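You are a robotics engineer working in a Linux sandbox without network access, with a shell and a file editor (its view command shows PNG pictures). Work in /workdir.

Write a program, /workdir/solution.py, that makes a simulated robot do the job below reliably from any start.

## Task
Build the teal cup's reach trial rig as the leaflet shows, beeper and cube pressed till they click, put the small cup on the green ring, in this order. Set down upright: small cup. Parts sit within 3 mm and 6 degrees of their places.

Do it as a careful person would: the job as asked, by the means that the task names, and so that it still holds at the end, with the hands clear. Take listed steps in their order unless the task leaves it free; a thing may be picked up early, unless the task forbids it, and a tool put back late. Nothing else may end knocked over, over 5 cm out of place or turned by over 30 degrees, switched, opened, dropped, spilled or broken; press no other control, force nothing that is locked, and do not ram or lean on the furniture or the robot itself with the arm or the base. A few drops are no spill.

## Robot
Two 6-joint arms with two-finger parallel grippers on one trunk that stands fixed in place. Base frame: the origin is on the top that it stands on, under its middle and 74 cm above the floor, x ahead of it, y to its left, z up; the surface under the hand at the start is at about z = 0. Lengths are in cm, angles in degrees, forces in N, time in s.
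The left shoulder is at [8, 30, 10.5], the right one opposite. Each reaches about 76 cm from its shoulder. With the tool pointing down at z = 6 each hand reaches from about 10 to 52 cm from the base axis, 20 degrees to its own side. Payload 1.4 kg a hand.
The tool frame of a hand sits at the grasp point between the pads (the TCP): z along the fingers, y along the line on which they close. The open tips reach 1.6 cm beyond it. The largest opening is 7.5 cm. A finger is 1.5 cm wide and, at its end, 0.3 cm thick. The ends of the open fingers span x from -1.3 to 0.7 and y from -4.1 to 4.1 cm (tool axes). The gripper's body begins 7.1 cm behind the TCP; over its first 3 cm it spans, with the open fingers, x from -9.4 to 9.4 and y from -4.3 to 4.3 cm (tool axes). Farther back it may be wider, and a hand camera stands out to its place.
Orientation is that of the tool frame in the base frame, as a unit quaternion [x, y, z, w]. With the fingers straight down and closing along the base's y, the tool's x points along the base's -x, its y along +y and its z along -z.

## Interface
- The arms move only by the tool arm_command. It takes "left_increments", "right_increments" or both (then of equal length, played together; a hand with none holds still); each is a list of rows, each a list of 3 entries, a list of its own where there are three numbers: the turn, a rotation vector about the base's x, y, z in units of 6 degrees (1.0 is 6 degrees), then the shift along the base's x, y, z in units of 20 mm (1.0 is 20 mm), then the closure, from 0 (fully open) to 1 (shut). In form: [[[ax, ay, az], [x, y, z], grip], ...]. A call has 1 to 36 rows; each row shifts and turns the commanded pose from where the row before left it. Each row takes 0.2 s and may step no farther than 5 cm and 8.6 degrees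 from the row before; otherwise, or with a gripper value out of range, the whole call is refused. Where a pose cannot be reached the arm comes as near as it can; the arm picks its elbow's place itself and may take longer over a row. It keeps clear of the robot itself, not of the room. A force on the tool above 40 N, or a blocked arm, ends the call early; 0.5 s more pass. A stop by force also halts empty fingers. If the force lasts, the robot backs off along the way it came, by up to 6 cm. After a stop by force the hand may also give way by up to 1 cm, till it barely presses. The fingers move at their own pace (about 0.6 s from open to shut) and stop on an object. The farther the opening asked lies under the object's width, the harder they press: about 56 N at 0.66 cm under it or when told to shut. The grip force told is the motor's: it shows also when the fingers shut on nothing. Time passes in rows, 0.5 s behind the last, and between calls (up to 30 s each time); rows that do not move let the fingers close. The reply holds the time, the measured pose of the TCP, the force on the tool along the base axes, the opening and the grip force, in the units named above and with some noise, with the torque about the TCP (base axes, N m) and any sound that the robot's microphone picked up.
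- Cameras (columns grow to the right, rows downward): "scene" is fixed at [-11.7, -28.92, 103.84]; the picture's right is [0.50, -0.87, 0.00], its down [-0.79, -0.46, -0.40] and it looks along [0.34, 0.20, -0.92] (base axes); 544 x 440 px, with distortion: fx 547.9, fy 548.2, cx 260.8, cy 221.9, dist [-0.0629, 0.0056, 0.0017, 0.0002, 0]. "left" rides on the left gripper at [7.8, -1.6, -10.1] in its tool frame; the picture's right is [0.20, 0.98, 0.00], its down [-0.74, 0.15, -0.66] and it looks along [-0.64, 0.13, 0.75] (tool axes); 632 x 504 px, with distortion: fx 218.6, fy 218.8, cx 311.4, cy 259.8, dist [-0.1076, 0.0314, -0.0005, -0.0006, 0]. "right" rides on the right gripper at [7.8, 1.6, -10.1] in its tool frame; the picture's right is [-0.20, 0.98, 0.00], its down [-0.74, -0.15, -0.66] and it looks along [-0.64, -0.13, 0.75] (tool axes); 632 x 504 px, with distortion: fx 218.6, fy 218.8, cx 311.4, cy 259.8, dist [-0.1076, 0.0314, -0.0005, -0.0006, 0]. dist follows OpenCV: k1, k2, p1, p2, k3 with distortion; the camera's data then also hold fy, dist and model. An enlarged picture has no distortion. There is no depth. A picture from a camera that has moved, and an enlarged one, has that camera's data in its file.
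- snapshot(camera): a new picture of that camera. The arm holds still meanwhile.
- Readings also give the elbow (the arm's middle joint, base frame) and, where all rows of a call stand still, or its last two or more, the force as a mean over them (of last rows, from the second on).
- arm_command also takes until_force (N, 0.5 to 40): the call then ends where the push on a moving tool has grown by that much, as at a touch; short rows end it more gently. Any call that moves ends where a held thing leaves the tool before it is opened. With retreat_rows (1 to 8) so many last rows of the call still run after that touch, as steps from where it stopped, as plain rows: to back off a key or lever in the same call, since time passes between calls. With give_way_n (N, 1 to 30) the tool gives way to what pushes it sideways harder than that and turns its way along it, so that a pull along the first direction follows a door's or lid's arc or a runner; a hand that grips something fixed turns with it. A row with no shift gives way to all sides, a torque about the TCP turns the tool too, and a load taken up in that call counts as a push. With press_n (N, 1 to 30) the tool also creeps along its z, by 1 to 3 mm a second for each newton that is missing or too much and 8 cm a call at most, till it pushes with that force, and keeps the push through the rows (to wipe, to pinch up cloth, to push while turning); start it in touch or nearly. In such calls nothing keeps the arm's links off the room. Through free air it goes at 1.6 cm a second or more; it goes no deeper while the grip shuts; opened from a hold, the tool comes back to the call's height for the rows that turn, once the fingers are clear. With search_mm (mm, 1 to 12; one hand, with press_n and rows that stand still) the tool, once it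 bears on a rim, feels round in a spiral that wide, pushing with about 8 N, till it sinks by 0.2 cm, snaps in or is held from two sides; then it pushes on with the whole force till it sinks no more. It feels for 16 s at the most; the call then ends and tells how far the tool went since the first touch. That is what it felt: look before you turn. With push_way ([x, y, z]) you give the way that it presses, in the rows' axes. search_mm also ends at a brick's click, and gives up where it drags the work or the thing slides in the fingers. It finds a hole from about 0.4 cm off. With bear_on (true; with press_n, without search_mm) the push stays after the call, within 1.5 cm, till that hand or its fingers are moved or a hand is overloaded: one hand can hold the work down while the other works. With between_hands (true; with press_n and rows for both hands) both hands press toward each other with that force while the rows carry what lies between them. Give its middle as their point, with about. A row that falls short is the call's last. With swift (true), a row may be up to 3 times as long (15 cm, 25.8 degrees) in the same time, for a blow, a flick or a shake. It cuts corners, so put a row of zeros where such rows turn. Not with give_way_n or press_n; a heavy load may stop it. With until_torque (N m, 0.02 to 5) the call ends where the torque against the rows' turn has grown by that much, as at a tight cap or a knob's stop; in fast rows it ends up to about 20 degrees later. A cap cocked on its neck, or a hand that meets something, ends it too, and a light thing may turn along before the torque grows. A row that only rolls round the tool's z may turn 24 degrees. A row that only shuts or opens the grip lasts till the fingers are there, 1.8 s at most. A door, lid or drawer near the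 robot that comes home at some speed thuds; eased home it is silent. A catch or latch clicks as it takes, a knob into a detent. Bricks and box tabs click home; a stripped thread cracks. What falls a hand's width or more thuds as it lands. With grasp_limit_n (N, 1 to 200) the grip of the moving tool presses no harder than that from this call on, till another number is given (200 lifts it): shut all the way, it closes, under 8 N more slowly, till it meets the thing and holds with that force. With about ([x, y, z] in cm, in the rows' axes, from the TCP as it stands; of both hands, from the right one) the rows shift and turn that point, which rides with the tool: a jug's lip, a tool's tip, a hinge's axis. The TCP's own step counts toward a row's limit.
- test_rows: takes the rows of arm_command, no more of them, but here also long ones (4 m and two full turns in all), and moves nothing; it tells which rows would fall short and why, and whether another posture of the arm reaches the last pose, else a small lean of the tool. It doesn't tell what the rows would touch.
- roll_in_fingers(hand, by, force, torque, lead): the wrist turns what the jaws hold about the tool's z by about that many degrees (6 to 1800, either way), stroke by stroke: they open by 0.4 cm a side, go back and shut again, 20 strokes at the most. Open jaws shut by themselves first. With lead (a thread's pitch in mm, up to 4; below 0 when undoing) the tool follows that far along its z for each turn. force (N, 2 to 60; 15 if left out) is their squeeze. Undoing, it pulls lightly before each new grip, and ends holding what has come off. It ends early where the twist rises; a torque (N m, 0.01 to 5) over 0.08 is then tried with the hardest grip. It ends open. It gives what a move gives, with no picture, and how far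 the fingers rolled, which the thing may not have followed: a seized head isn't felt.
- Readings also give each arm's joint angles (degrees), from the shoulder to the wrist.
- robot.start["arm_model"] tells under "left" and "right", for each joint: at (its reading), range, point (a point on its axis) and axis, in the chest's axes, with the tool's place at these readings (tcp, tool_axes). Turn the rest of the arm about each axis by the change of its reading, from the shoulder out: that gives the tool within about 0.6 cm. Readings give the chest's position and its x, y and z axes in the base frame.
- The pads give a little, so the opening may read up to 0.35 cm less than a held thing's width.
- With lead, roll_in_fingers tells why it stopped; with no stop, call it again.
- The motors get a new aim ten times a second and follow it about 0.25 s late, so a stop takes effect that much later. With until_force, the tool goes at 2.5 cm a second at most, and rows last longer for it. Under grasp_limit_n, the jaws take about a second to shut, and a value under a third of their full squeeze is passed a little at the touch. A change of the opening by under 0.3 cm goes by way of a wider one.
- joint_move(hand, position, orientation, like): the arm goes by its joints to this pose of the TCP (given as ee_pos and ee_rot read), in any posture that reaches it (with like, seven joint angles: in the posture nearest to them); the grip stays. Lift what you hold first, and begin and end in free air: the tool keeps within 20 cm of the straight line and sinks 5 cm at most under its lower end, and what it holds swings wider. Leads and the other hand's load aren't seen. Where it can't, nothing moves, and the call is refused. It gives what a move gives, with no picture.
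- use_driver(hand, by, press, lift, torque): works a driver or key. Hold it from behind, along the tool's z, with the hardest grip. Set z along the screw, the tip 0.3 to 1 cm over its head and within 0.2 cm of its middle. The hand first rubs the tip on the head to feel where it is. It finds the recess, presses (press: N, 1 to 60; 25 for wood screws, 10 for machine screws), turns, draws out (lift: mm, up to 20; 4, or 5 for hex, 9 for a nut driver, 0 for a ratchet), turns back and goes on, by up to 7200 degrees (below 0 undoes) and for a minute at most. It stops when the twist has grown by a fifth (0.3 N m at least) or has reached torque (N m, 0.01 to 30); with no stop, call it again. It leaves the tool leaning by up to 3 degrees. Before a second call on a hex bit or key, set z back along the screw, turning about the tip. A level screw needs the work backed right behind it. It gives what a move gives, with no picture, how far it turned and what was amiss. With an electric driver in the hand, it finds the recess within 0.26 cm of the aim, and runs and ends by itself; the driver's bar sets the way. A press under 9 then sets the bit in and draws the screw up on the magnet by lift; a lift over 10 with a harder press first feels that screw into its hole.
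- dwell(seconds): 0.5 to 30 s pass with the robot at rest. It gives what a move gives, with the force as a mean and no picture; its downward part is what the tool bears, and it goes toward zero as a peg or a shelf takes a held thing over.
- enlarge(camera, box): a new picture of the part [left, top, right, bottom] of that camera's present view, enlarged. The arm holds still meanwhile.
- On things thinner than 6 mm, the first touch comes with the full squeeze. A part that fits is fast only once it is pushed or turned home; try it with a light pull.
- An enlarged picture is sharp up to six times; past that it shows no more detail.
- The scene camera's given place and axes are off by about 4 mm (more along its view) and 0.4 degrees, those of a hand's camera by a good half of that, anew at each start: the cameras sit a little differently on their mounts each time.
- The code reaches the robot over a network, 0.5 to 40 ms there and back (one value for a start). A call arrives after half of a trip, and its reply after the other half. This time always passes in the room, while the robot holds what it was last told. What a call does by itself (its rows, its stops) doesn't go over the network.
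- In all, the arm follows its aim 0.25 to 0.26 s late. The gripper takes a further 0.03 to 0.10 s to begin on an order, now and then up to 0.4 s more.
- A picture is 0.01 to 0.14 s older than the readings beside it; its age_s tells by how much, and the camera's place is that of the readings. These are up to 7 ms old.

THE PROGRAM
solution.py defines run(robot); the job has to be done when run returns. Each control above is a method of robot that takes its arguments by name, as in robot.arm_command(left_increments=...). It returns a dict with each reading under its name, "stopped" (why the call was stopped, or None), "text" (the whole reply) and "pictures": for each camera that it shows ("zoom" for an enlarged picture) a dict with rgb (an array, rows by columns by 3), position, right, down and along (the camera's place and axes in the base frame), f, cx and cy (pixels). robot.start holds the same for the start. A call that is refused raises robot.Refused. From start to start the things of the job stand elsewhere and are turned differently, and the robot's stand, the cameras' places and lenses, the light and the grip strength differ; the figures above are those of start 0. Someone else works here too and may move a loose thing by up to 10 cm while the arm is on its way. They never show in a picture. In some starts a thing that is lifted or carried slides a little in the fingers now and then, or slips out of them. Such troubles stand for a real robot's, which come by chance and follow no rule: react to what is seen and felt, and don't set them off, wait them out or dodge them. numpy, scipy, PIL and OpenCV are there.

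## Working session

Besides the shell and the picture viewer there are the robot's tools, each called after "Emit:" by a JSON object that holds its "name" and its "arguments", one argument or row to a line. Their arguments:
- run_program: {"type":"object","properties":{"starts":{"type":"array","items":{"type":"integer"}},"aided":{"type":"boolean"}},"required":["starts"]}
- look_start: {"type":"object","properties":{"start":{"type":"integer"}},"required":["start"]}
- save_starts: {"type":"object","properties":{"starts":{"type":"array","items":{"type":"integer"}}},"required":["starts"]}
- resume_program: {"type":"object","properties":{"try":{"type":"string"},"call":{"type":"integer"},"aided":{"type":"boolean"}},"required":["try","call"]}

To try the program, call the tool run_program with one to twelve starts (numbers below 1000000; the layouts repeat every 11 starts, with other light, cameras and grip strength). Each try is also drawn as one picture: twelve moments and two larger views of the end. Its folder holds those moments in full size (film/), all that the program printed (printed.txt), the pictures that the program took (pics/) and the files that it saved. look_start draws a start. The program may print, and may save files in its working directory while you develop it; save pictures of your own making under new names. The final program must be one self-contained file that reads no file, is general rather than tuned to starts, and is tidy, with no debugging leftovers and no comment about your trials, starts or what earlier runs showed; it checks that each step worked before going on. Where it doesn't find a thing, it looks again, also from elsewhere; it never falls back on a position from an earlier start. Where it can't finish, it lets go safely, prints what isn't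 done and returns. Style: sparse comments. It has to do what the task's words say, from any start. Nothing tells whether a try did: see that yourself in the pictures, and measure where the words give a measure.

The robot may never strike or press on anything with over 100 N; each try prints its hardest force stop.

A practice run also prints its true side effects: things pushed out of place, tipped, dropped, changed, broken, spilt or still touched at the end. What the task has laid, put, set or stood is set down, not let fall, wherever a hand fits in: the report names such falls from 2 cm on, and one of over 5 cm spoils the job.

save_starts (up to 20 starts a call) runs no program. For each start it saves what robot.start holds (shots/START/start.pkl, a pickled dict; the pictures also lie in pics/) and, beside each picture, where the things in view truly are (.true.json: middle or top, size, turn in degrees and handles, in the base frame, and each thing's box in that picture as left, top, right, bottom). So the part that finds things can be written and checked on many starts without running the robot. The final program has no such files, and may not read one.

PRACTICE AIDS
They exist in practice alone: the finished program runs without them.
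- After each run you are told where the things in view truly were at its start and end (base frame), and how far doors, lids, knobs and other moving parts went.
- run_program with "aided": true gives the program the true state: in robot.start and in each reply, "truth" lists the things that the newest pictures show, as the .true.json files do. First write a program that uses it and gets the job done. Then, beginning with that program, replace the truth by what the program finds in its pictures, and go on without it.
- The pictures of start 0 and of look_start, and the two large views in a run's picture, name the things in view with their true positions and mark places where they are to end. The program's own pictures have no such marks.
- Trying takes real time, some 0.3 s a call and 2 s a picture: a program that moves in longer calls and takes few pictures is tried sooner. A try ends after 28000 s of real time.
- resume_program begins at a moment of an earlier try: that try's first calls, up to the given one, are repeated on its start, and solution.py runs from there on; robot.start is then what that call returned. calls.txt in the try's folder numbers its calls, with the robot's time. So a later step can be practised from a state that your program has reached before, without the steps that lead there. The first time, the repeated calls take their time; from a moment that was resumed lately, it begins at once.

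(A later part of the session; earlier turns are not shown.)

```bash
cd /workdir && cat src/d_arm.py && cat t57.py && cat t63.py && diff -r tmp/src_035 src
```

```text
# ---------------------------------------------------------------- the arm

JOINTS = [0, 1, 3, 4, 5, 6]
TRAIL = np.array([0.16, 0.15, 0.45, 0.34, 0.33, 0.31])      # degrees by which friction lets a joint trail its command
SHOULDER_TRAIL = np.array([0, 0.06, 0, 0, 0, 0])            # and more for each N m on the shoulder
DROOP = np.array([0, 0, -0.3, 0.15, 0, 0])                  # degrees to be added to a command in any case
STIFFNESS = np.array([80, 80, 80, 10, 10, 10]) * DEG        # N m per degree
LOADS = np.triu(np.tile([1.3, 1.0, 0.5, 1.0], (4, 1))) * 0.0981

# What the readings don't show: joint offsets, sag per N m, the foot's place, and a remainder that changes with posture.
OFFSET, SAG, FOOT, REST = slice(0, 6), slice(6, 10), slice(10, 16), slice(16, 22)
ERROR_MEAN = np.r_[np.zeros(6), 0.05, -0.1, 0.6, 0.65, np.zeros(12)]
ERROR_SIGMA = np.r_[np.full(6, 2.0), 0.15, 0.2, 0.4, 0.5, spread(0.5, 0.7), spread(0.15, 0.35)]


def reading_pose(reply, hand="right"):
    T = frame(reply[hand + "_ee_pos"])
    T[:3, :3] = Rotation.from_quat(reply[hand + "_ee_rot"]).as_matrix()
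    return T


def increments(poses, closure):
    steps = twist_between(poses[:-1], poses[1:])
    return [[(step[3:] / DEG / 6).tolist(), (step[:3] / 2).tolist(), float(closure)] for step in steps]


class Kinematics:
    """Joint angles are in degrees, as read; all methods also take stacks of them."""

    def __init__(self, start):
        model, chest = start["arm_model"]["right"], np.array(start["chest position"])
        self.home = np.array(model["at"])[JOINTS]
        self.low, self.high = (np.array(model["range"])[JOINTS] + [1.2, -1.2]).T
        self.points, self.axes = np.array(model["point"])[JOINTS] + chest, np.array(model["axis"])[JOINTS]
        self.axes /= norm(self.axes)[:, None]
        self.tool = frame(np.array(model["tcp"]) + chest)
        self.tool[:3, :3] = Rotation.from_matrix(np.transpose(model["tool_axes"])).as_matrix()
        self.error = ERROR_MEAN.copy()

    def chain(self, q):
        """The joints' places and axes, and the tool's pose, as the robot reckons them."""
        links = np.zeros(q.shape + (4, 4)) + np.eye(4)
        links[..., :3, :3] = turn(self.axes * (q - self.home)[..., None] * DEG)
        links[..., :3, 3] = self.points - apply(links, self.points)
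        for j in range(1, 6):
            links[..., j, :, :] = links[..., j - 1, :, :] @ links[..., j, :, :]
        return apply(links, self.points), (links[..., :3, :3] @ self.axes[..., None])[..., 0], links[..., 5, :, :] @ self.tool

    def torque(self, q):
        """What the arm's weight puts on its four middle joints."""
        points, axes, T = self.chain(q)
        masses = np.concatenate([(points[..., 1:4, :] + points[..., 2:5, :]) / 2, apply(T, [-4, 0, -12])[..., None, :]], -2)
        levers = masses[..., None, :, :] - points[..., 1:5, None, :]
        return ((np.cross(UP, levers) * axes[..., 1:5, None, :]).sum(-1) * LOADS).sum(-1)

    def true_chain(self, q, error=None):
        """The joints' places and axes, and the tool's pose, where they really are."""
        error = self.error if error is None else error
        bent = q + error[..., OFFSET]
        bent[..., 1:5] += error[..., SAG] * self.torque(q)
        points, axes, T = self.chain(bent)
        foot = nudged(frame(self.points[0]), error[..., FOOT]) @ frame(-self.points[0])
        return apply(foot[..., None, :, :], points), axes @ np.swapaxes(foot[..., :3, :3], -1, -2), nudged(foot @ T, error[..., REST])

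    def pose(self, q, error=None):
        return self.true_chain(q, error)[2]

    @staticmethod
    def jacobian(points, axes, at):
        return np.swapaxes(np.concatenate([np.cross(axes, at[..., None, :] - points), axes], -1), -1, -2) * DEG

    def solve(self, targets, tip=(0, 0, 0), start=None):
        """Joint angles for tool poses, and how far they miss. Out of reach, the tool leans to keep its point tip in place."""
        shift = frame(tip)
        targets = targets @ shift
        if start is None:
            way = targets[..., :2, 3] - self.points[0, :2]
            bearing = np.arctan2(way[..., 1], way[..., 0]) / DEG
            yaw = np.arctan2(-targets[..., 0, 1], targets[..., 1, 1]) / DEG
            start = np.stack(np.broadcast_arrays(bearing, 20.0, 90.0, 70.0, 90.0, wrap(bearing - yaw)), -1)
        q = np.clip(start + np.zeros(targets.shape[:-2] + (6,)), self.low, self.high)
        weight = np.array([1, 1, 1, 2.5, 2.5, 6])
        for _ in range(25):
            points, axes, T = self.true_chain(q)
            miss = twist_between(T @ shift, targets)
            J = self.jacobian(points, axes, apply(T, tip)) * weight[:, None]
            push = ((miss * weight)[..., None] * J).sum(-2)
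            free = ~((q >= self.high) & (push > 0) | (q <= self.low) & (push < 0))
            J = J * free[..., None, :]
            step = np.linalg.solve(np.swapaxes(J, -1, -2) @ J + 1e-5 * np.eye(6), (push * free)[..., None])[..., 0]
            if np.abs(step).max() < 0.005:
                break
            q = np.clip(q + step / np.maximum(1, np.abs(step).max(-1, keepdims=True) / 20), self.low, self.high)
        return q, norm(miss[..., :3]) + 10 * norm(miss[..., 3:])


class Arm(Kinematics):
    """Moves the right arm, allowing for the friction in its soft joints."""

    SUBSETS = (np.arange(1, 64)[:, None] >> np.arange(6)) & 1

    def __init__(self, robot):
        super().__init__(robot.start)
        self.robot, self.closure, self.clicked, self.snags = robot, 0.0, False, []
        self.read(robot.start)
        self.aim, self.bias = self.q.copy(), DROOP

    def read(self, reply):
        """Joint angles from all the rounded readings together."""
        q = np.array(reply["right_joint angles"])[JOINTS]
        points, axes, T = self.chain(q)
        noise = spread(0.012, 0.06)
        J = self.jacobian(points, axes, T[:3, 3]) / noise[:, None]
        self.q = q + np.linalg.solve(J.T @ J + np.eye(6) / 0.035 ** 2, J.T @ (twist_between(T, reading_pose(reply)) / noise))
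        self.opening = reply["right_grip_width"]
        self.stopped = reply.get("stopped") or ("out of reach" if "out of reach" in reply.get("text", "") else None)
        for sound in re.findall("snap|click|pop", str(reply.get("heard"))):
            self.clicked = sound != "pop"

    @property
    def now(self):
        return self.pose(self.q)

    def command(self, aims, stride=3.0, rests=1, **options):
        """Leads the commanded joint angles through aims."""
        rows = [self.aim]
        for aim in aims:
            between = self.chain(np.linspace(rows[-1], aim, 9))[2]
            steps = twist_between(between[:-1], between[1:])
            count = np.ceil(8 * max(norm(steps[:, :3]).max() / stride, norm(steps[:, 3:]).max() / DEG / min(7.5, 2.5 * stride), 1e-6))
            rows.extend(np.linspace(rows[-1], aim, int(count) + 1)[1:])
        rows = np.array(rows + rows[-1:] * rests)
        for first in range(0, len(rows) - 1, 36):
            part = rows[first:first + 37]
            self.read(self.robot.arm_command(right_increments=increments(self.chain(part)[2], self.closure), **options))
            self.aim = part[-1]
            if self.stopped:
                self.aim = self.q + self.bias
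                return

    def follow(self, path, stride=3.0, free=True, rests=1, learning=0.6):
        """Moves through joint angles, with each command far enough ahead to overcome friction."""
        path = np.clip(path, self.low, self.high)
        steps = np.diff(np.vstack([self.q, path]), axis=0)
        leads = np.sign(steps) * (np.abs(steps) > 0.02) * (TRAIL + SHOULDER_TRAIL * np.abs(self.torque(path)[:, :1]))
        self.command(path + self.bias + leads, stride, rests)
        if not free:
            return
        self.bias = self.bias + learning * np.clip(path[-1] - self.q, -1, 1) * (leads[-1] != 0)
        if self.stopped or np.abs(self.bias).max() > 2 or norm(twist_between(self.now, self.pose(path[-1]))[:3]) > 1.5:
            self.snag()

    def snag(self):
        self.snags.append(self.q)
        self.bias = DROOP
        raise Trouble(f"the arm was held up ({self.stopped or 'it fell short'})")

    def back_off(self, height):
        """Rises into free air, where the readings tell anew what the motors are aiming at."""
        self.straight(raised(self.now, height), stride=1.0, free=False)
        self.aim = self.q + self.bias

    def straight(self, target, tip=(0, 0, 0), stride=1.5, free=True):
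        """Moves the tool's point tip along a straight line."""
        start = self.now @ frame(tip)
        twist = twist_between(start, target @ frame(tip))
        count = int(np.ceil(max(norm(twist[:3]) / stride, norm(twist[3:]) / DEG / 4, 1e-6)))
        shares = np.r_[0.05 / max(norm(twist[:3]), 0.5), np.arange(1, count + 1) / count]
        poses = nudged(start, shares[:, None] * twist) @ inverse(frame(tip))
        self.follow(self.solve(poses, tip, self.q)[0], 1.2 * stride, free)

    def nudge(self, target, tip, tolerance, free=True):
        """One step toward a nearby pose by the fewest joints that will do, since each joint that slips adds scatter."""
        points, axes, T = self.true_chain(self.q)
        miss = twist_between(T @ frame(tip), target @ frame(tip)) / tolerance
        J = self.jacobian(points, axes, apply(T, tip)) / tolerance[:, None] * self.SUBSETS[:, None]
        steps = np.linalg.solve(np.swapaxes(J, 1, 2) @ J + 0.05 * np.eye(6), (miss @ J)[..., None])[..., 0]
        steps = np.clip(self.q + steps, self.low, self.high) * self.SUBSETS - self.q * self.SUBSETS
        cost = norm(miss - (J @ steps[..., None])[..., 0]) ** 2 + 0.07 ** 2 * (J ** 2).sum((1, 2))
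        self.follow([self.q + steps[cost.argmin()]], 0.5, free, rests=3, learning=0.35)

    def settle(self, target, tip, tolerance, tries=7):
        """Works the tool to within tolerance of a nearby pose, or of the nearest that it can reach."""
        target = self.pose(self.solve(target, tip, self.q)[0])
        for attempt in range(tries + 1):
            miss = norm(twist_between(self.now @ frame(tip), target @ frame(tip)) / tolerance)
            if miss < 1 + 0.1 * attempt or attempt == tries or self.clicked:
                return
            self.nudge(target, tip, tolerance)

    def push(self, force, tip, seconds=0.4):
        """Bears on what the tool's point tip touches with that force, and with none in other directions."""
        points, axes, T = self.true_chain(self.q)
        torque = np.asarray(force) @ self.jacobian(points, axes, apply(T, tip))[:3] / DEG / 100
        aim = np.clip(self.q + self.bias + torque / STIFFNESS, self.low - 1, self.high + 1)
        self.command([aim], 1.0, int(seconds / 0.2))

    def jaws(self, opening, **options):
        self.closure = np.clip(1 - opening / 7.5, 0, 1)
        self.command([], rests=2, **options)
from dev import *
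def job_at(d,call):
    for c,s,make,truth in looks(d):
        if c>=call: break
    w=make(); j=Job.__new__(Job); j.arm=w.arm; j.world=w; j.things=w.things; j.planner=Planner(w.arm,w); j.rest=None; j.sockets={}
    base=w.things['base']
    for n in ('post 1','post 2'): j.sockets[n]=np.sign(apply(inverse(base.pose),w.things[n].place)[0])
    return j,truth
if __name__=='__main__':
    j,truth=job_at('runs/035_start174',523); t=j.things['rail']; t.pose=j.world.standing(t)
    print({n:(u.place.round(1),round(yaw_of(u.pose))) for n,u in j.things.items()})
    g=j.choose_grasp(t); q=j.arm.solve(t.pose@g); print(q, -np.arcsin(g[2,0])/DEG)
    gaps=j.planner.clearances(q[0][None],4.85)[0]; B=j.planner.boxes(None)
    for k in np.argsort(gaps)[:4]: print(k,gaps[k], B[0][k][:3,3] if k<len(B[0]) else None, B[1][k] if k<len(B[0]) else None)
    t0=time.time(); g,w,rest=j.plan_pick(t); print(time.time()-t0, w, rest)
    t.pose=rest; print(j.plan_pick(t)[1:])
from t57 import *
j,truth=job_at('runs/039_start187',425); t=j.things['rail']; j.examine=None
print({n:(u.place.round(1).tolist(),round(yaw_of(u.pose))) for n,u in j.things.items()}); print(t.pose)
t.pose=j.world.grounded(t,t.levelled())
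P=j.planner.free_places(t); print(len(P)); print(np.array([[*p[:3,3],yaw_of(p)] for p in P]).round(0).tolist())
diff -r tmp/src_035/a_geom.py src/a_geom.py
1a2
> import re
diff -r tmp/src_035/b_shapes.py src/b_shapes.py
198a199
>         self.sureness = 0.0                         # of which face is up
diff -r tmp/src_035/d_arm.py src/d_arm.py
119c119,120
<         self.clicked |= any(word in str(reply.get("heard")) for word in ("snap", "click"))
---
>         for sound in re.findall("snap|click|pop", str(reply.get("heard"))):
>             self.clicked = sound != "pop"
diff -r tmp/src_035/e_world.py src/e_world.py
14c14
< SAME_OUTLINE = dict(beeper=[(180, 0)], rail=[(180, 0), (90, 0), (90, 180)], cup=[(180, 0)],
---
> SAME_OUTLINE = dict(beeper=[(180, 0)], rail=[(90, 0), (90, 180)], cup=[(180, 0)],
54c54
<         thing.carrier, self.held = "camera", thing
---
>         thing.carrier, thing.sureness, self.held = "camera", 0.0, thing
205,206c205,209
<         """Tries the other ways in which a thing may lie with much the same outline. True if another face is up."""
<         options, results = [(thing.pose, 4.0), (self.grounded(thing, thing.levelled()), 0.5)], []
---
>         """Tries the other ways in which a thing may lie with much the same outline.
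> 
>         True if another face is up, and that is clearer than what earlier looks showed.
>         """
>         options, results = [(thing.pose, 4.0), (self.grounded(thing, thing.levelled()), 0.5)], ([], [(-np.inf, None)])
214c217
<                 results.append((merit, k > 0, self.camera @ inverse(fit.camera) @ thing.pose))
---
>                 results[k > 0].append((merit, self.camera @ inverse(fit.camera) @ thing.pose))
216,217c219,222
<         _, other, thing.pose = max(results, key=lambda result: result[0])
<         return other
---
>         (same, as_before), (other, turned) = (max(found, key=lambda pair: pair[0]) for found in results)
>         is_turned = other - same > thing.sureness
>         thing.pose, thing.sureness = turned if is_turned else as_before, max(thing.sureness, abs(other - same))
>         return is_turned
diff -r tmp/src_035/f_plan.py src/f_plan.py
7c7,8
< FIXTURES = [((0, 0, -5), (200, 200, 5)), ((60, 0, 0), (19, 200, 8)), ((65, 0, 0), (20, 200, 27)),
---
> FIXTURES = [((0, 0, -5), (200, 200, 5)),
>             ((61, 0, 0), (20, 200, 8)), ((65, 0, 0), (20, 200, 18)), ((67.5, 0, 0), (20, 200, 27)),
10c11,12
< UPPER_ARM_RADIUS = 3.6
---
> UPPER_ARM_RADIUS, LINK_RADIUS = 3.6, 3.8
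> WRIST_MOTOR = 3.0       # how far it stands out along the fifth joint's axis
57,58c59,61
<         points, _, T = self.arm.true_chain(q)
<         links = np.concatenate([np.linspace(points[:, 2], points[:, 3], 6, axis=1), points[:, 4:5]], 1)
---
>         points, axes, T = self.arm.true_chain(q)
>         wrist = points[:, 4:5] - [[0], [WRIST_MOTOR]] * axes[:, 4:5]
>         links = np.concatenate([np.linspace(points[:, 2], points[:, 3], 6, axis=1), wrist], 1)
60c63
<         radii = np.r_[balls[:, 3], np.full(links.shape[1], 3.8)]
---
>         radii = np.r_[balls[:, 3], np.full(links.shape[1], LINK_RADIUS)]
diff -r tmp/src_035/g_job.py src/g_job.py
18a19,23
>     def grasps(self, step=0):
>         """The tool's poses on the upright part, by lean and yaw."""
>         return np.array([[tool_frame((0, 0, self.grip_height), yaw, lean) @ frame((0.2, 0, 0))
>                           for yaw in range(0, 360, max(step, self.period))] for lean in self.leans])
> 
38c43
<         self.origin = None              # pose and carrier of the held part before it was picked up
---
>         self.origin = None              # where the held part was picked up, in the board's frame
40c45
<         self.rest = None                # where it is to be set down, if it is being righted
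---
>         self.rest = None                # where it is to be set down, if it is being righted or needs a new grip
93c98
<         thing.carrier, thing.strayed = None, thing.kind not in ANCHORS
---
>         thing.carrier, thing.strayed, thing.sureness = None, thing.kind not in ANCHORS, 0.0
189,191c194
<         grasps = np.array([[tool_frame((0, 0, part.grip_height), yaw, lean) @ frame((0.2, 0, 0))
<                             for yaw in range(0, 360, part.period)] for lean in part.leans])
<         opening, top = min(7.5, part.width + 2), thing.high[2] - part.grip_height + CLEAR
---
>         grasps, opening, top = part.grasps(), min(7.5, part.width + 2), thing.high[2] - part.grip_height + CLEAR
233,235c236,241
<             if tilt and penalty.min() < best[0]:
<                 later = grasps[downward(tilt, 0.6) & downward(tilt - 90 + spares[-1])][::2]
<                 penalty = penalty + rate((places @ thing.at_rest(tilt))[:, None] @ later, opening, without=thing)[1].min(1)[:, None]
---
>             if penalty.min() > best[0]:
>                 break
>             later, span = part.grasps(60)[:3].reshape(-1, 4, 4), min(7.5, part.width + 2)
>             if tilt:
>                 later, span = grasps[downward(tilt, 0.6) & downward(tilt - 90 + spares[-1])][::2], opening
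>             penalty = penalty + rate((places @ thing.at_rest(tilt))[:, None] @ later, span, without=thing)[1].min(1)[:, None]
296c302
<                 self.put_down(self.rest, None)
---
>                 self.put_down(self.rest)
303c309
<             self.origin = thing.pose, thing.carrier
---
>             self.origin, carrier = inverse(self.things["board"].pose) @ thing.pose, thing.carrier
308c314
<                 self.release(self.origin[1])
---
>                 self.release(carrier)
315c321
<         arm, floor, first, rise = self.arm, self.origin[0][2, 3], self.tip, 0.0
---
>         arm, floor, first, rise = self.arm, self.origin[2, 3], self.tip, 0.0
337c343
<     def put_down(self, pose, carrier):
---
>     def put_down(self, pose):
346c352
<         self.release(carrier)
---
>         self.release(None)
422,425c428,430
<             for force in (part.force / 2, part.force, 18, 26, 34):
<                 if force <= part.force or part.clicks and not arm.clicked:
<                     arm.push(-force * UP, self.tip)
<         arm.push(-1 * UP, self.tip)
---
>             self.press(part)
>         else:
>             arm.push(-1 * UP, self.tip)
427a433,440
>     def press(self, part):
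>         """Presses a part home and eases off. One that clicks is pressed harder and harder until it stays latched."""
>         for force in (part.force, 18, 26, 34):
>             for push in (force / 2, force, 1):
>                 self.arm.push(-push * UP, self.tip)
>             if self.arm.clicked or not part.clicks:
>                 return
> 
443c456
<         for attempt in range(8):
---
>         for attempt in range(6):
449a463,464
>         if thing.kind != "screen":
>             self.rest = self.things["board"].pose @ self.origin
537c552,553
<             place, others = self.origin, self.planner.free_places(thing)
---
>             board, others = self.things["board"].pose, self.planner.free_places(thing)
>             place = board @ self.origin
539,540c555,556
<                 self.origin = max(others, key=lambda pose: pose[:3, 0] @ thing.pose[:3, 0]), None
<             self.put_down(*place)
---
>                 self.origin = inverse(board) @ max(others, key=lambda pose: pose[:3, 0] @ thing.pose[:3, 0])
>             self.put_down(place)
```

```bash
cd /workdir && cat src/e_world.py && cat debug.py && cat inject.py && cat stat.py && cat sec.sh
```

```text
# ---------------------------------------------------------------- what is where

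ANCHORS = {"base": slice(22, 25), "board": slice(25, 28)}
PLANAR = [0, 1, 5]
WORK_AREA = np.array([[7.0, -75.0], [41.0, 28.0]])
IN_HAND = spread([0.15, 0.03, 0.15], [0.3, 1.5, 0.3])
ENOUGH = dict(base=0.5, board=0.0, beeper=0.4, post=0.35, screen=0.4, rail=0.4, cube=0.35, cup=0.25)
CONVINCING = 0.2
SCAN_STEP = 0.3
# Tilts at which a part may come to lie, and tilts about some yaw that leave its outline much the same.
RESTS = dict(beeper=(0, 180, 90), post=(0, 90), rail=(0, 90), cube=(0, 90), cup=(0, 90))
SAME_OUTLINE = dict(beeper=[(180, 0)], rail=[(90, 0), (90, 180)], cup=[(180, 0)],
                    cube=[(180, 0), (90, 0), (90, 90), (90, 180), (90, 270)])
OWN_FEET = Thing("feet", frame(), [box(6, y, *size, "hand") for y in (-30, 30) for size in ((9, 22, 0, 2), (8, 8, 0, 12))])


def about(thing, pivot):
    """The matrix that turns twists about a pivot into twists about a thing's origin."""
    return np.block([[np.eye(3), np.cross(pivot - thing.place, np.eye(3)).T], [np.zeros((3, 3)), np.eye(3)]])


def planar(shift, yaw):
    return spread([shift, shift, 0], [0, 0, yaw])


class World:
    """The things on the table and the arm's errors, kept up to date by a Kalman filter on fits to hand camera pictures."""

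    def __init__(self, robot, arm):
        self.robot, self.arm = robot, arm
        self.things, self.held, self.grip, self.first_grip = {}, None, None, None
        self.covariance = np.diag(np.r_[ERROR_SIGMA, np.full(6, 1e-4)] ** 2)
        self.last_q, self.views = arm.q, [View(robot.start["pictures"]["right"])]
        self.eye = inverse(reading_pose(robot.start)) @ self.views[0].told

    @property
    def camera(self):
        return self.arm.now @ self.eye

    def calibrate(self, views):
        """Finds where the camera really sits on the hand, from the fingers in its pictures."""
        tool, solids = tool_frame((0, 0, 50)), hand_shape(self.arm.opening, paint="dark")
        fingers = Thing("fingers", tool, solids[:2] + solids[3:5] + solids[6:])
        fit = Fit(views, tool @ self.eye, [fingers], [fingers], {"camera": np.diag(spread(0.2, 0.2))}, {}).search().refine()
        if fit.support(fingers)[0] > 0.3:
            self.eye = inverse(tool) @ fit.camera

    def take(self, thing, grasp):
        """The pads centre a thing and square it; only within their plane does it keep its offset from the grasp."""
        offset = twist_between(inverse(grasp), inverse(self.arm.now) @ thing.pose)
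        self.grip = self.first_grip = nudged(inverse(grasp), offset * [1, 0, 1, 0, 1, 0])
        thing.carrier, thing.sureness, self.held = "camera", 0.0, thing

    def leave(self, carrier=None):
        self.carry()
        self.held.carrier, self.held = carrier, None

    def carry(self):
        if self.held:
            self.held.pose = self.arm.now @ self.grip

    def put(self, thing, pose):
        for rider in self.things.values():
            if rider.carrier is thing:
                rider.pose = pose @ inverse(thing.pose) @ rider.pose
        thing.pose = pose
        if thing is self.held:
            self.grip = inverse(self.arm.now) @ pose

    def unsettle(self, name, shift, yaw):
        self.covariance[ANCHORS[name], ANCHORS[name]] += np.diag(planar(shift, yaw)[PLANAR] ** 2)

    def ground(self, points, inset=0.0):
        height = 0.0
        for name, top in (("base", PLATE_TOP), ("board", BOARD_TOP)):
            if under := self.things.get(name):
                over = (np.abs(apply(inverse(under.pose), points)[..., :2]) < under.high[:2] - inset).all(-1)
                height = np.where(over, top, height)
        return height

    def standing(self, thing):
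        return frame((*thing.centre[:2], self.ground(thing.centre)), yaw_of(thing.pose))

    def snapshot(self):
        kept = 0.97 * np.exp(-norm(self.arm.q - self.last_q) / 30)
        self.arm.error[REST] *= kept
        self.covariance[REST] *= kept
        self.covariance[:, REST] *= kept
        self.covariance[REST, REST] += np.diag((1 - kept ** 2) * ERROR_SIGMA[REST] ** 2)
        self.last_q, self.views = self.arm.q, [View(self.robot.snapshot(camera="right")["pictures"]["right"])]

    def enlarge(self, points):
        """Adds an enlarged picture of these points to the latest snapshot."""
        view = self.views[0]
        pixels = np.clip(view.project(apply(inverse(self.camera), points)), 0, view.size)
        low, high = pixels.min(0), pixels.max(0)
        size = view.size * np.clip(((high - low + 24) / view.size).max(), 0.2, 0.7)
        corner = np.clip((low + high - size) / 2, 0, view.size - size)
        reply = self.robot.enlarge(camera="right", box=[int(v) for v in (*corner, *(corner + size))])
        self.views.append(View(reply["pictures"]["zoom"]))

    def hand(self):
        return Thing("hand", self.arm.now, hand_shape(self.arm.opening, 0.08), "camera")

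    def fit(self, used, own):
        """A fit to the latest pictures, ready to be run, with the filter's doubts as its shared errors."""
        self.carry()
        root = np.linalg.cholesky(self.covariance + 1e-12 * np.eye(28))
        probes = self.arm.pose(np.tile(self.arm.q, (22, 1)), self.arm.error + 1e-4 * np.eye(22)) @ self.eye
        shared = {"camera": twist_between(self.camera, probes).T / 1e-4 @ root[:22]}
        shared.update({self.things[name]: np.eye(6)[:, PLANAR] @ root[rows] for name, rows in ANCHORS.items() if name in self.things})
        fit = Fit(self.views, self.camera, [*self.things.values(), self.hand()], used, shared, own)
        fit.root = root
        return fit

    def accept(self, fit):
        self.arm.error = self.arm.error + fit.root[:22] @ fit.state[:28]
        self.arm.error[REST] += twist_between(self.arm.now, fit.camera @ inverse(self.eye))
        self.covariance = fit.root @ np.linalg.inv(fit.information)[:28, :28] @ fit.root.T
        if self.held:
            self.grip = inverse(self.arm.now) @ self.held.pose

    @staticmethod
    def margin(fit, thing, taken=None):
        """By how much the pictures show more of a thing than is needed to believe in it."""
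        share, count = fit.support(thing, taken)
        return share - ENOUGH[thing.kind] if count > 8 else -1.0

    def confirm(self, needed, own, helpers=(), wider=None, search=True):
        """Refits things near where they should be, with the wider doubts too if the match is poor.

        If the pictures don't bear them out, nothing is changed and the answer is False.
        """
        best = 0.0, None, None
        for doubts in [own, {**own, **wider}] if wider else [own]:
            fit = self.fit([*needed, *helpers], doubts)
            fit = fit.search().refine() if search else fit.refine((8, 5, 3, 2))
            margin = min(self.margin(fit, thing) for thing in needed)
            if margin > best[0]:
                best = margin + 0.05, fit, fit.state
            fit.undo()
            if margin > CONVINCING:
                break
        _, fit, state = best
        if fit:
            fit.set(state)
            self.accept(fit)
        return fit is not None

    def take_bearings(self, without=None):
        """Corrects the camera's pose by the things that are still where they were."""
        marks = [t for t in self.things.values() if t is not self.held and t.kind != "cup"]
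        marks = [t for t in marks if without is None or without not in (t, t.carrier)]
        fit = self.fit(marks, {t: planar(0.05, 0.3) for t in marks if t.kind not in ANCHORS}).search().refine()
        share, count = np.transpose([fit.support(t) for t in marks])
        if share @ count > 0.45 * max(count.sum(), 40):
            self.accept(fit)
        else:
            fit.undo()

    def in_hand(self, scale=1.0):
        """The ways in which the held thing may have shifted between the pads."""
        self.carry()
        return about(self.held, self.arm.now[:3, 3]) @ np.kron(np.eye(2), self.arm.now[:3, :3]) * IN_HAND * scale

    def scan(self, thing, way, steps, least):
        """Shifts a thing along a way to where the pictures show its ends best. False if they show too little anywhere."""
        self.carry()
        start, results = thing.pose, [(least, 0.0)]
        for shift in SCAN_STEP * np.array(steps):
            self.put(thing, frame(shift * way) @ start)
            fit = self.fit([thing], {thing: self.in_hand(0.8) if thing is self.held else planar(0.12, 0.5)}).refine((4, 2))
            results.append((fit.support_along(way) - 0.02 * (shift != 0), shift))
            fit.undo()
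        share, shift = max(results)
        self.put(thing, frame(shift * way) @ start)
        return share > least

    def find_ends(self, thing, reach):
        """Corrects the place of a long, level thing along its length."""
        size, count = thing.high - thing.low, int(reach / SCAN_STEP)
        way = thing.pose[:3, size.argmax()]
        if size.max() < 10 or abs(way[2]) > 0.5:
            return True
        return self.scan(thing, way, [0], 0.28) or self.scan(thing, way, range(-count, count + 1), 0.26)

    def follow_slide(self):
        """Finds how far the held thing has slid down between the pads since it was taken."""
        down = self.arm.now[2, :3] * [-1, 0, -1]
        steps_so_far = np.clip(np.rint((self.grip - self.first_grip)[:3, 3] @ down / SCAN_STEP), 0, 11)
        self.scan(self.held, self.arm.now[:3, :3] @ down, np.arange(-1, 12) - steps_so_far, 0.08)

    def gap_under(self, thing, pose):
        points = apply(pose, hull_points(thing))
        return (points[:, 2] - self.ground(points, 0.4)).min()

    def grounded(self, thing, pose):
        """The pose at which a thing looks the same in the snapshot, and rests on what is beneath it."""
        ray = apply(pose, thing.middle) - self.camera[:3, 3]
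        return frame(-ray * self.gap_under(thing, pose) / ray[2]) @ pose

    def tell_faces(self, thing):
        """Tries the other ways in which a thing may lie with much the same outline.

        True if another face is up, and that is clearer than what earlier looks showed.
        """
        options, results = [(thing.pose, 4.0), (self.grounded(thing, thing.levelled()), 0.5)], ([], [(-np.inf, None)])
        for k, way in enumerate([(0, 0)] + SAME_OUTLINE.get(thing.kind, [])):
            for pose, tilt in options:
                thing.pose = pose @ thing.tipped(*way)
                doubt = about(thing, thing.centre) * spread([0.3, 0.3, 0.1 + tilt / 20], [tilt, tilt, 4])
                fit = self.fit([thing], {thing: doubt}).search().refine((9, 5, 3, 2))
                share, count = fit.support(thing)
                merit = (share - ENOUGH[thing.kind] + 0.02 * (k == 0) - 0.01 * tilt) * count
                results[k > 0].append((merit, self.camera @ inverse(fit.camera) @ thing.pose))
                fit.undo()
        (same, as_before), (other, turned) = (max(found, key=lambda pair: pair[0]) for found in results)
        is_turned = other - same > thing.sureness
        thing.pose, thing.sureness = turned if is_turned else as_before, max(thing.sureness, abs(other - same))
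        return is_turned

    def guesses(self, thing, group, area, others):
        """Poses of a thing that the colours in the snapshot suggest, the likeliest first."""
        flat = [t for t in others if t.kind in ANCHORS]
        known = [t for t in others if t not in flat] + [self.hand(), OWN_FEET]
        maps, found = paint_maps(self.views[0], self.camera, known, flat), []
        height, tilt = PLATE_TOP * (thing.kind not in ANCHORS), 22 * thing.strayed
        bounds = np.c_[area, [0, height], [-tilt, tilt], [-tilt, tilt], [-180, 180]]
        for rest in map(thing.at_rest, RESTS.get(thing.kind, [0]) if thing.strayed else [0]):
            at_origin = [Thing(t.name, rest @ inverse(thing.pose) @ t.pose) for t in group]
            for score, move in likely_poses(self.views[0], self.camera, maps, at_origin, *bounds, 5):
                found.append((score, self.grounded(thing, move @ rest) if height else move))
        return [pose for _, pose in sorted(found, key=lambda pair: -pair[0])]

    def seek(self, thing, group=None, reach=np.inf):
        """Searches the snapshot, within reach of its last place, for a thing or for the group of things that stand on it."""
        group, area = group or [thing], np.clip(thing.centre[:2] + [[-reach], [reach]], *WORK_AREA)
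        poses, covariance = {t: t.pose for t in self.things.values()}, self.covariance.copy()
        others = [t for t in poses if t not in group and thing not in (t, t.carrier)]
        own, least, taken = {t: planar(0.1, 0.5) for t in group if t is not thing}, 0.1, None
        if thing.kind in ANCHORS:
            self.unsettle(thing.name, 0.8, 3.0)
            least = 0.0
        elif thing.strayed:
            taken = KDTree(Outline(self.views[0], self.camera, others, range(len(others)), 1.5).pixels)
        best = -1.0, None, None
        for pose in self.guesses(thing, group, area, others):
            self.put(thing, pose)
            if thing.kind not in ANCHORS:
                own[thing] = about(thing, thing.centre) * (spread([0.6, 0.6, 0.4], [5, 5, 7]) if thing.strayed else planar(0.8, 6))
            fit = self.fit(group + [thing], own).search().refine()
            margins = np.array([self.margin(fit, t, taken) for t in group])
            if (margins > least).mean() > 0.5 and np.median(margins) > best[0]:
                best = np.median(margins), fit, fit.state
            for t, old in poses.items():
                t.pose = old
            if best[0] > CONVINCING:
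                break
        _, fit, state = best
        if not fit:
            self.covariance = covariance
            return False
        fit.set(state)
        self.accept(fit)
        return True


# ================= DEBUG (not part of the final program)
import pickle, time, traceback, sys
np.set_printoptions(precision=2, suppress=True, linewidth=200)
LOG = []; STATE = dict(n=0, call=0, truth=None, job=None, pic=0)
def _draw(fit, k):
    v = fit.views[k]; im = v.rgb[:, :, ::-1].astype('u1').copy()
    for o in fit.found:
        if o.view is v:
            good = (o.quality > 0.3) & (np.abs(o.error()) < 1.2)
            for p, g in zip(o.pixels, good):
                cv2.circle(im, tuple(np.rint(p * 16).astype(int)), 14, (0, 255, 0) if g else (255, 0, 255), -1, cv2.LINE_AA, 4)
    return im
SEEN = {}
def _truth(out):
    STATE['truth'] = out['truth']; job = STATE['job']; held = job and job.world.held
    names = dict(base='trial base', post='slotted post', screen='orange screen', rail='top rail', cube='marker cube', beeper='blue beeper', cup='small cup')
    for t in out['truth']:
        if 'centre' not in t: continue
        c = np.array(t['centre']); old = SEEN.setdefault(t['name'], [])
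        if held and names[held.kind] == t['name']: STATE['was'] = t['name'], STATE['call']
        recent = STATE.get('was', (0, 0))[0] == t['name'] and STATE['call'] - STATE['was'][1] < 4
        if not recent and len(old) > (t['name'] == 'slotted post') and min(norm(c - o) for o in old) > 0.45: print('   !! MOVED', STATE['call'], t['name'], old[-1], '->', c, t.get('yaw'), t.get('tilt'))
        old.append(c)
class Spy:
    def __init__(s, r): s.r = r; s.start = r.start; s.Refused = r.Refused
    def __getattr__(s, name):
        f = getattr(s.r, name)
        def g(**kw):
            out = f(**kw); STATE['call'] += 1
            if out.get('truth'): _truth(out)
            if 'right_contact_force' in out: STATE['reply'] = out
            LOG.append((name, kw, {k: v for k, v in out.items() if k != 'pictures'}))
            extra = [l for l in out.get('text', '').split('\n') if l and not l.startswith(('time', 'left', 'right', 'chest', 'taken')) and 'times; it has' not in l]
            if extra or out.get('stopped'): print('   !!', STATE['call'], name, out.get('stopped'), extra)
            return out
        return g
def _wrap(cls, name, after, before=None):
    f = getattr(cls, name)
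    def g(s, *a, **k):
        pre = before(s, *a, **k) if before else None
        out = f(s, *a, **k); after(s, out, pre, *a, **k); return out
    setattr(cls, name, g)
def _rel(job):
    t = job.world.held
    if not t: return ''
    job.world.carry(); S = job.seat(t); d = apply(inverse(S), t.place)
    tw = twist_between(S, t.pose)
    return f'rel {d} tilt {t.pose[:2, 2] / DEG} yaw {wrap(yaw_of(t.pose) - yaw_of(S), PARTS[t.kind].period):.1f}' if norm(d[:2]) < 2 else ''
def _cmd(s, out, pre, aims, *a, **k):
    LOG.append(('state', s.aim.copy(), s.q.copy(), s.bias.copy(), pre))
    if VERBOSE: print(f'    [{STATE["call"]}] {sys._getframe(3).f_code.co_name if sys._getframe(2).f_code.co_name=="follow" else sys._getframe(2).f_code.co_name} at {s.now[:3,3]} lead {s.aim - s.q} F {np.array(STATE['reply']['right_contact_force'])} w {s.opening} {_rel(STATE["job"])}')
_wrap(Arm, 'command', _cmd, lambda s, *a, **k: (s.aim.copy(), s.q.copy()))
def _refine(s, out, pre, *a, **k):
    if STATE.get('quiet'): return
    STATE['n'] += 1
    txt = ' '.join(f'{s.things[k].name}:{s.support(s.things[k])[0]:.2f}/{s.support(s.things[k])[1]:.0f}' for k in s.used)
    tw = twist_between(s.first['camera'], s.camera)
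    print(f'  fit{STATE["n"]} [{STATE["call"]}] v{len(s.views)} {txt} dcam {tw[:3]} {tw[3:] / DEG}')
    cv2.imwrite(f'fit{STATE["n"]:03d}.jpg', _draw(s, len(s.views) - 1))
_wrap(Fit, 'refine', _refine)
def _accept(s, out, pre, fit):
    if s.held and norm(twist_between(pre, s.grip) / spread(0.45, 4)) > 1: print('   !! SLID', s.held.name, twist_between(pre, s.grip) / spread(1, 1))
    if s.held: print('     grip', s.grip[:3, 3], 'd', twist_between(pre, s.grip) / spread(1, 1), _rel(STATE['job']))
_wrap(World, 'accept', _accept, lambda s, fit: s.grip)
def _snap(s, out, pre):
    a = s.arm; LOG.append(('world', STATE['call'], dict(q=a.q.copy(), error=a.error.copy(), cov=s.covariance.copy(), eye=s.eye, opening=a.opening, grip=s.grip, held=s.held and s.held.name,
        things={n: (t.pose, getattr(t.carrier, 'name', t.carrier)) for n, t in s.things.items()})))
_wrap(World, 'snapshot', _snap)
def _say(tag):
    def f(s, *a, **k): print(f'== {tag} {a[0].name if a else ""} call {STATE["call"]} t={STATE["reply"]["time"]} cpu={time.process_time():.0f}')
    return f
def _placed(s, out, pre, t):
    S = s.seat(t); print('   placed', t.name, apply(inverse(S), t.place), t.pose[:2, 2] / DEG, 'err', s.arm.error[:10])
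    if t.name.split()[0] == STOP_AFTER and (t.kind != 'post' or all(s.things[n].carrier is s.things['base'] for n in s.sockets)): raise SystemExit
_wrap(Job, 'pick', lambda *a, **k: None, _say('pick')); _wrap(Job, 'place', lambda *a, **k: None, _say('place')); _wrap(Job, 'mount', _placed)
_wrap(Job, 'insert', lambda s, out, pre, *a: print('   inserted', out))
_wrap(Job, 'set_down', lambda s, out, pre, *a: print('   inserted', out))
_wrap(Job, 'recover', lambda *a, **k: None, lambda s: print('   !! recover', STATE['call']))
_wrap(Job, 'look_at', lambda *a, **k: None, lambda s, *a: print('   !! look_at', STATE['call']) if s.sockets else None)
def _slide(s, out, pre):
    STATE['quiet'] = False; d = norm(s.grip[:3, 3] - pre[:3, 3])
    if d > 0.1: print('   !! SCAN', STATE['call'], s.held.name, round(d, 1))
_wrap(World, 'follow_slide', _slide, lambda s: (STATE.update(quiet=True), s.grip)[1])
def _ends(s, out, pre, t, reach):
    STATE['quiet'] = False; d = norm(t.place - pre)
    if d > 0.1 or not out: print('   !! ENDS', STATE['call'], t.name, reach, out, round(d, 1))
_wrap(World, 'find_ends', _ends, lambda s, t, r: (STATE.update(quiet=True), s.carry(), t.place.copy())[2])
_wrap(Job, 'find', lambda *a, **k: None, lambda s, t: print('   !! find', t.name))
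def _surveyed(s, *a, **k): print({n: (t.place.round(1).tolist(), round(yaw_of(t.pose))) for n, t in s.things.items()})
_wrap(Job, 'survey', _surveyed)
_wrap(Job, 'choose_grasp', lambda s, out, pre, t: print('   grasp yaw', round(np.arctan2(-(t.pose @ out)[0, 1], (t.pose @ out)[1, 1]) / DEG), 'lean', round(-np.arcsin(out[2, 0]) / DEG)))
_wrap(Job, '__init__', lambda s, *a, **k: STATE.update(job=s))
_run = run
def run(robot):
    out = sys.stdout; sys.stdout = open('debug.txt', 'w'); end = 'OK'
    try: _run(Spy(robot))
    except SystemExit: pass
    except Exception as e: traceback.print_exc(file=sys.stdout); end = repr(e)
    finally:
        pickle.dump((LOG, {k: v for k, v in robot.start.items() if k != 'pictures'}), open('log.pkl', 'wb'))
        sys.stdout.close(); sys.stdout = out; print(end, ''.join(l[:120] for l in open('debug.txt') if ('!!' in l or 'Setback' in l or l.startswith(('Stopped', 'Not in'))) and 'heard: snap' not in l and 'look_at' not in l and 'recover' not in l and 'SCAN' not in l and 'left the fingers' not in l)[:1500])

# ================= FAULT INJECTION (practice only)
_rng = np.random.default_rng(); _count = {}
def _drop(s, thing):
    arm, world = s.arm, s.world
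    a, b = thing.place.copy(), s.things['base'].place
    for _ in range(600):
        p = a + _rng.uniform(0.2, 1.2) * (b - a) + _rng.normal(size=3) * 3
        p[2] = world.ground(p) + _rng.uniform(1.5, 3.5) + 1.0
        T = arm.now @ frame(s.tip); yaw = np.arctan2(-T[0, 1], T[1, 1]) / DEG + _rng.normal() * 20
        tilt = _rng.uniform(*TILTS.get(thing.kind, (10, 30) if thing.kind == 'post' else (45, 85)))
        pose = frame(p, yaw) @ tool_frame((0, 0, 0), 0, -np.arcsin(inverse(world.grip)[2, 0]) / DEG + tilt * _rng.choice([1, -1])) @ frame(-apply(world.grip, thing.middle))
        if thing.kind == 'rail': pose = frame(p, yaw) @ tool_frame((0, 0, 0), 0, 0, tilt * _rng.choice([1, -1])) @ frame(-apply(world.grip, thing.middle))
        pose = raised(pose, thing.middle[2] * np.cos(tilt * DEG))
        q, cost = s.planner.rate(pose[None], 7.5)
        if cost[0] < 0.6 and pose[2, 2] < -0.35: break
    else: raise Trouble('no drop pose')
    s.travel(q[0]); print('   !! DROP', thing.name, STATE['call'], p.round(1), round(tilt))
    arm.jaws(7.5); arm.straight(raised(arm.now, 5)); arm.jaws(0); s.turn = None
_place = Job.place
def place(s, thing):
    k = _count[thing.kind] = _count.get(thing.kind, 0) + 1
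    if k <= DROPS.get(thing.kind, 0):
        _drop(s, thing); s.keep_hold()
    _place(s, thing)
Job.place = place
def scatter(s):
    s.park_left_arm(); s.survey(); s.assign_sockets(); s.scout(s.things['beeper'])
    s.things['rail'].pose0 = None; _seat = s.seat; s.seat = lambda t: s.things['base'].pose @ frame((0, 0, 6)) if t.kind == 'cube' else _seat(t)
    for name in ('beeper', 'cube', *s.sockets, 'cup'):
        t = s.things[name]
        try:
            s.pick(t); _drop(s, t); s.recover(); s.arm.jaws(6)
            for rank in (0, 1): s.look_at(t.centre, rank); s.world.take_bearings(t); print('   !! DATA', STATE['call'], name)
            u = _true(t)
            if u:
                t.pose = frame((*u[0][:2], 0)); s.look_at(np.array(u[0]), 0); s.world.take_bearings(t); print('   !! DATA', STATE['call'], name)
                s.world.enlarge(np.array(u[0]) + 1.0 * t.radius * np.vstack([np.eye(3), -np.eye(3)]))
                if s.world.seek(t): print('   !! SEEK', t.centre.round(1), round(tilt_of(t.pose)), 'true', u)
                else: print('   !! NOSEEK true', u)
        except (Trouble, Lost) as e: 
            print('   !! FAIL', e); s.recover()
            if s.world.held: s.put_down(*s.origin)
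if DROPS.get('scatter'): Job.build = scatter
def _true(t):
    names = dict(post='slotted post', screen='orange screen', rail='top rail', cube='marker cube', beeper='blue beeper', cup='small cup')
    c = [u for u in STATE['truth'] or [] if u['name'] == names[t.kind]]
    if not c: return None
    u = min(c, key=lambda u: norm(np.array(u['centre']) - t.centre)); return u['centre'], u.get('yaw'), u.get('tilt')
_wrap(Job, 'examine', lambda s, out, pre, t: print('   !! EXAM', STATE['call'], t.name, t.centre.round(1), round(tilt_of(t.pose)), t.strayed, 'true', _true(t)))
_wrap(Job, 'choose_righting', lambda s, out, pre, t: print('   !! RIGHT', round(-np.arcsin((t.pose @ out[0])[2, 0]) / DEG), '>', round(-np.arcsin((out[2] @ out[0])[2, 0]) / DEG), 'at', out[2][:3, 3].round(), 'tilt', round(tilt_of(out[2]))))
if DROPS.get('shift'):
    _pick = Job.pick; _shifted = set()
    def pick(s, t):
        if t.name not in _shifted and t.kind in DROPS['shift'].split():
            _shifted.add(t.name)
            for _ in range(300):
                a = _rng.uniform(0, 2 * np.pi); d = _rng.uniform(2, 9.5) * np.array([np.cos(a), np.sin(a), 0]); yaw = _rng.uniform(-15, 15)
                if t.kind == 'screen': d, yaw = t.pose[:3, 0] * _rng.uniform(1, 4) * _rng.choice([-1, 1]), 0
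                if t.kind == 'rail': d, yaw = t.pose[:3, 0] * _rng.uniform(1, 9) * _rng.choice([-1, 1]) + t.pose[:3, 1] * _rng.normal(), yaw / 4
                new = frame(t.place + d, yaw_of(t.pose) + yaw); P = apply(new, hull_points(t))
                free = all(norm(P[:, None, :2] - apply(o.pose, hull_points(o))[:, :2]).min() > 1.2 for o in s.things.values() if o is not t and (o.kind != 'board' or t.kind == 'cup'))
                if free and s.world.ground(new[:3, 3]) == s.world.ground(t.place) and 12 < new[0, 3] < 34: break
            print('   !! SHIFT', t.name, d.round(1), round(yaw)); t.pose = new
        _pick(s, t)
    Job.pick = pick
def lay(s, t):
    best = []; cube = s.things['cube']; upright = _rng.uniform() < 0.35
    if upright: P = np.array([frame(cube.place, yaw_of(t.pose) + y) @ frame((_rng.normal() * 0.7, d * 3.55, 0)) for y in (0, 180) for d in (-1, 1)]); P = P[norm(P[:, :3, 3] - t.place) < 6]
    else: P = np.array([p @ frame(_rng.normal(size=3) * [1, 1, 0] * 1.2, _rng.normal() * 8) for p in s.planner.free_places(t) if norm(p[:3, 3] - t.place) < 28 for _ in range(2)])
    for yaw in (90, 270):
        for flip in (0, 180):
            for lean in range(-40, 41, 10):
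                g = tool_frame((0, 0, 2.7), yaw, lean) @ frame(-1.15 * UP)
                c = s.planner.rate((t.pose @ frame(yaw=flip) @ g)[None], 3, wary=True)[1][0]
                if c > 5: continue
                R = P @ t.at_rest(0 if upright else 62); c2 = s.planner.rate(R @ g, 3, without=t, wary=True)[1]
                best += [(c + x + _rng.uniform(0, 1.5), flip, g, r) for x, r in zip(c2, R)]
    c, flip, g, rest = min(best, key=lambda b: b[0]); t.pose = t.pose @ frame(yaw=flip); print('   !! LAY', round(c, 1), rest[:3, 3].round(1), rest[:3, 2].round(1))
    s.width, s.rest = PEG_WIDTH, rest
    if not s.close_in(t, g): return
    s.origin = inverse(s.things['board'].pose) @ t.pose; s.world.take(t, g); s.arm.jaws(0); s.lift(t, 3); s.put_down(rest)
    t.pose, t.strayed, s.rest = s.world.standing(t), True, None
_mount = Job.mount
def mount(s, t):
    if t.kind == 'rail' and DROPS.pop('lay', 0): lay(s, t)
    _mount(s, t)
Job.mount = mount

if DROPS.get('jam'):
    _insert = Job.insert; _n = {}
    def insert(s, t, shift):
        _n[t.name] = _n.get(t.name, 0) + 1
        if t.kind in DROPS['jam'].split() and _n[t.name] <= 6: return False
        return _insert(s, t, shift)
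    Job.insert = insert
import sys,re,glob
for d in sorted(sum((glob.glob('/workdir/runs/'+a+'*') for a in sys.argv[1:]),[])):
    f=d+'/debug.txt'
    try: T=open(f).read()
    except: T=open(d+'/printed.txt').read()
    out=[]
    for sec in T.split('== ')[1:]:
        if sec.startswith('place'):
            name=sec.split(' call')[0][6:]; m=re.search(r'placed [a-z]+ ?\d? ?\[([^\]]*)\]',sec)
            z=float(m.group(1).split()[2]) if m else float('nan')
            out.append(f"{name[:4]}:v{len(re.findall(r'fit.* v2',sec))}n{sec.count('] nudge')}i{sec.count('inserted')}{'s' if 'snap' in sec else ''}/{z:.2f}")
    print(d.split('/')[-1],' '.join(out))
#!/bin/bash
# sec.sh run from to
sed -n "/== $2/,/== $3/p" /workdir/runs/$1/debug.txt | grep -v '^     grip.*XX' | sed 's/ lead \[[^]]*\]//; s/ dcam.*//; s/ [a-z]*\( [12]\)\?:[0-9.]*\/[0-9]\b//g; s/ err .*//; s/  */ /g; s/\[ /[/g; s/ at \[[^]]*\]//; s/grip \[[^]]*\] d \[[^]]*\]/ ->/; s/beeper:[^ ]* //; s/ w [0-9.]* / /' | cut -c1-130
```

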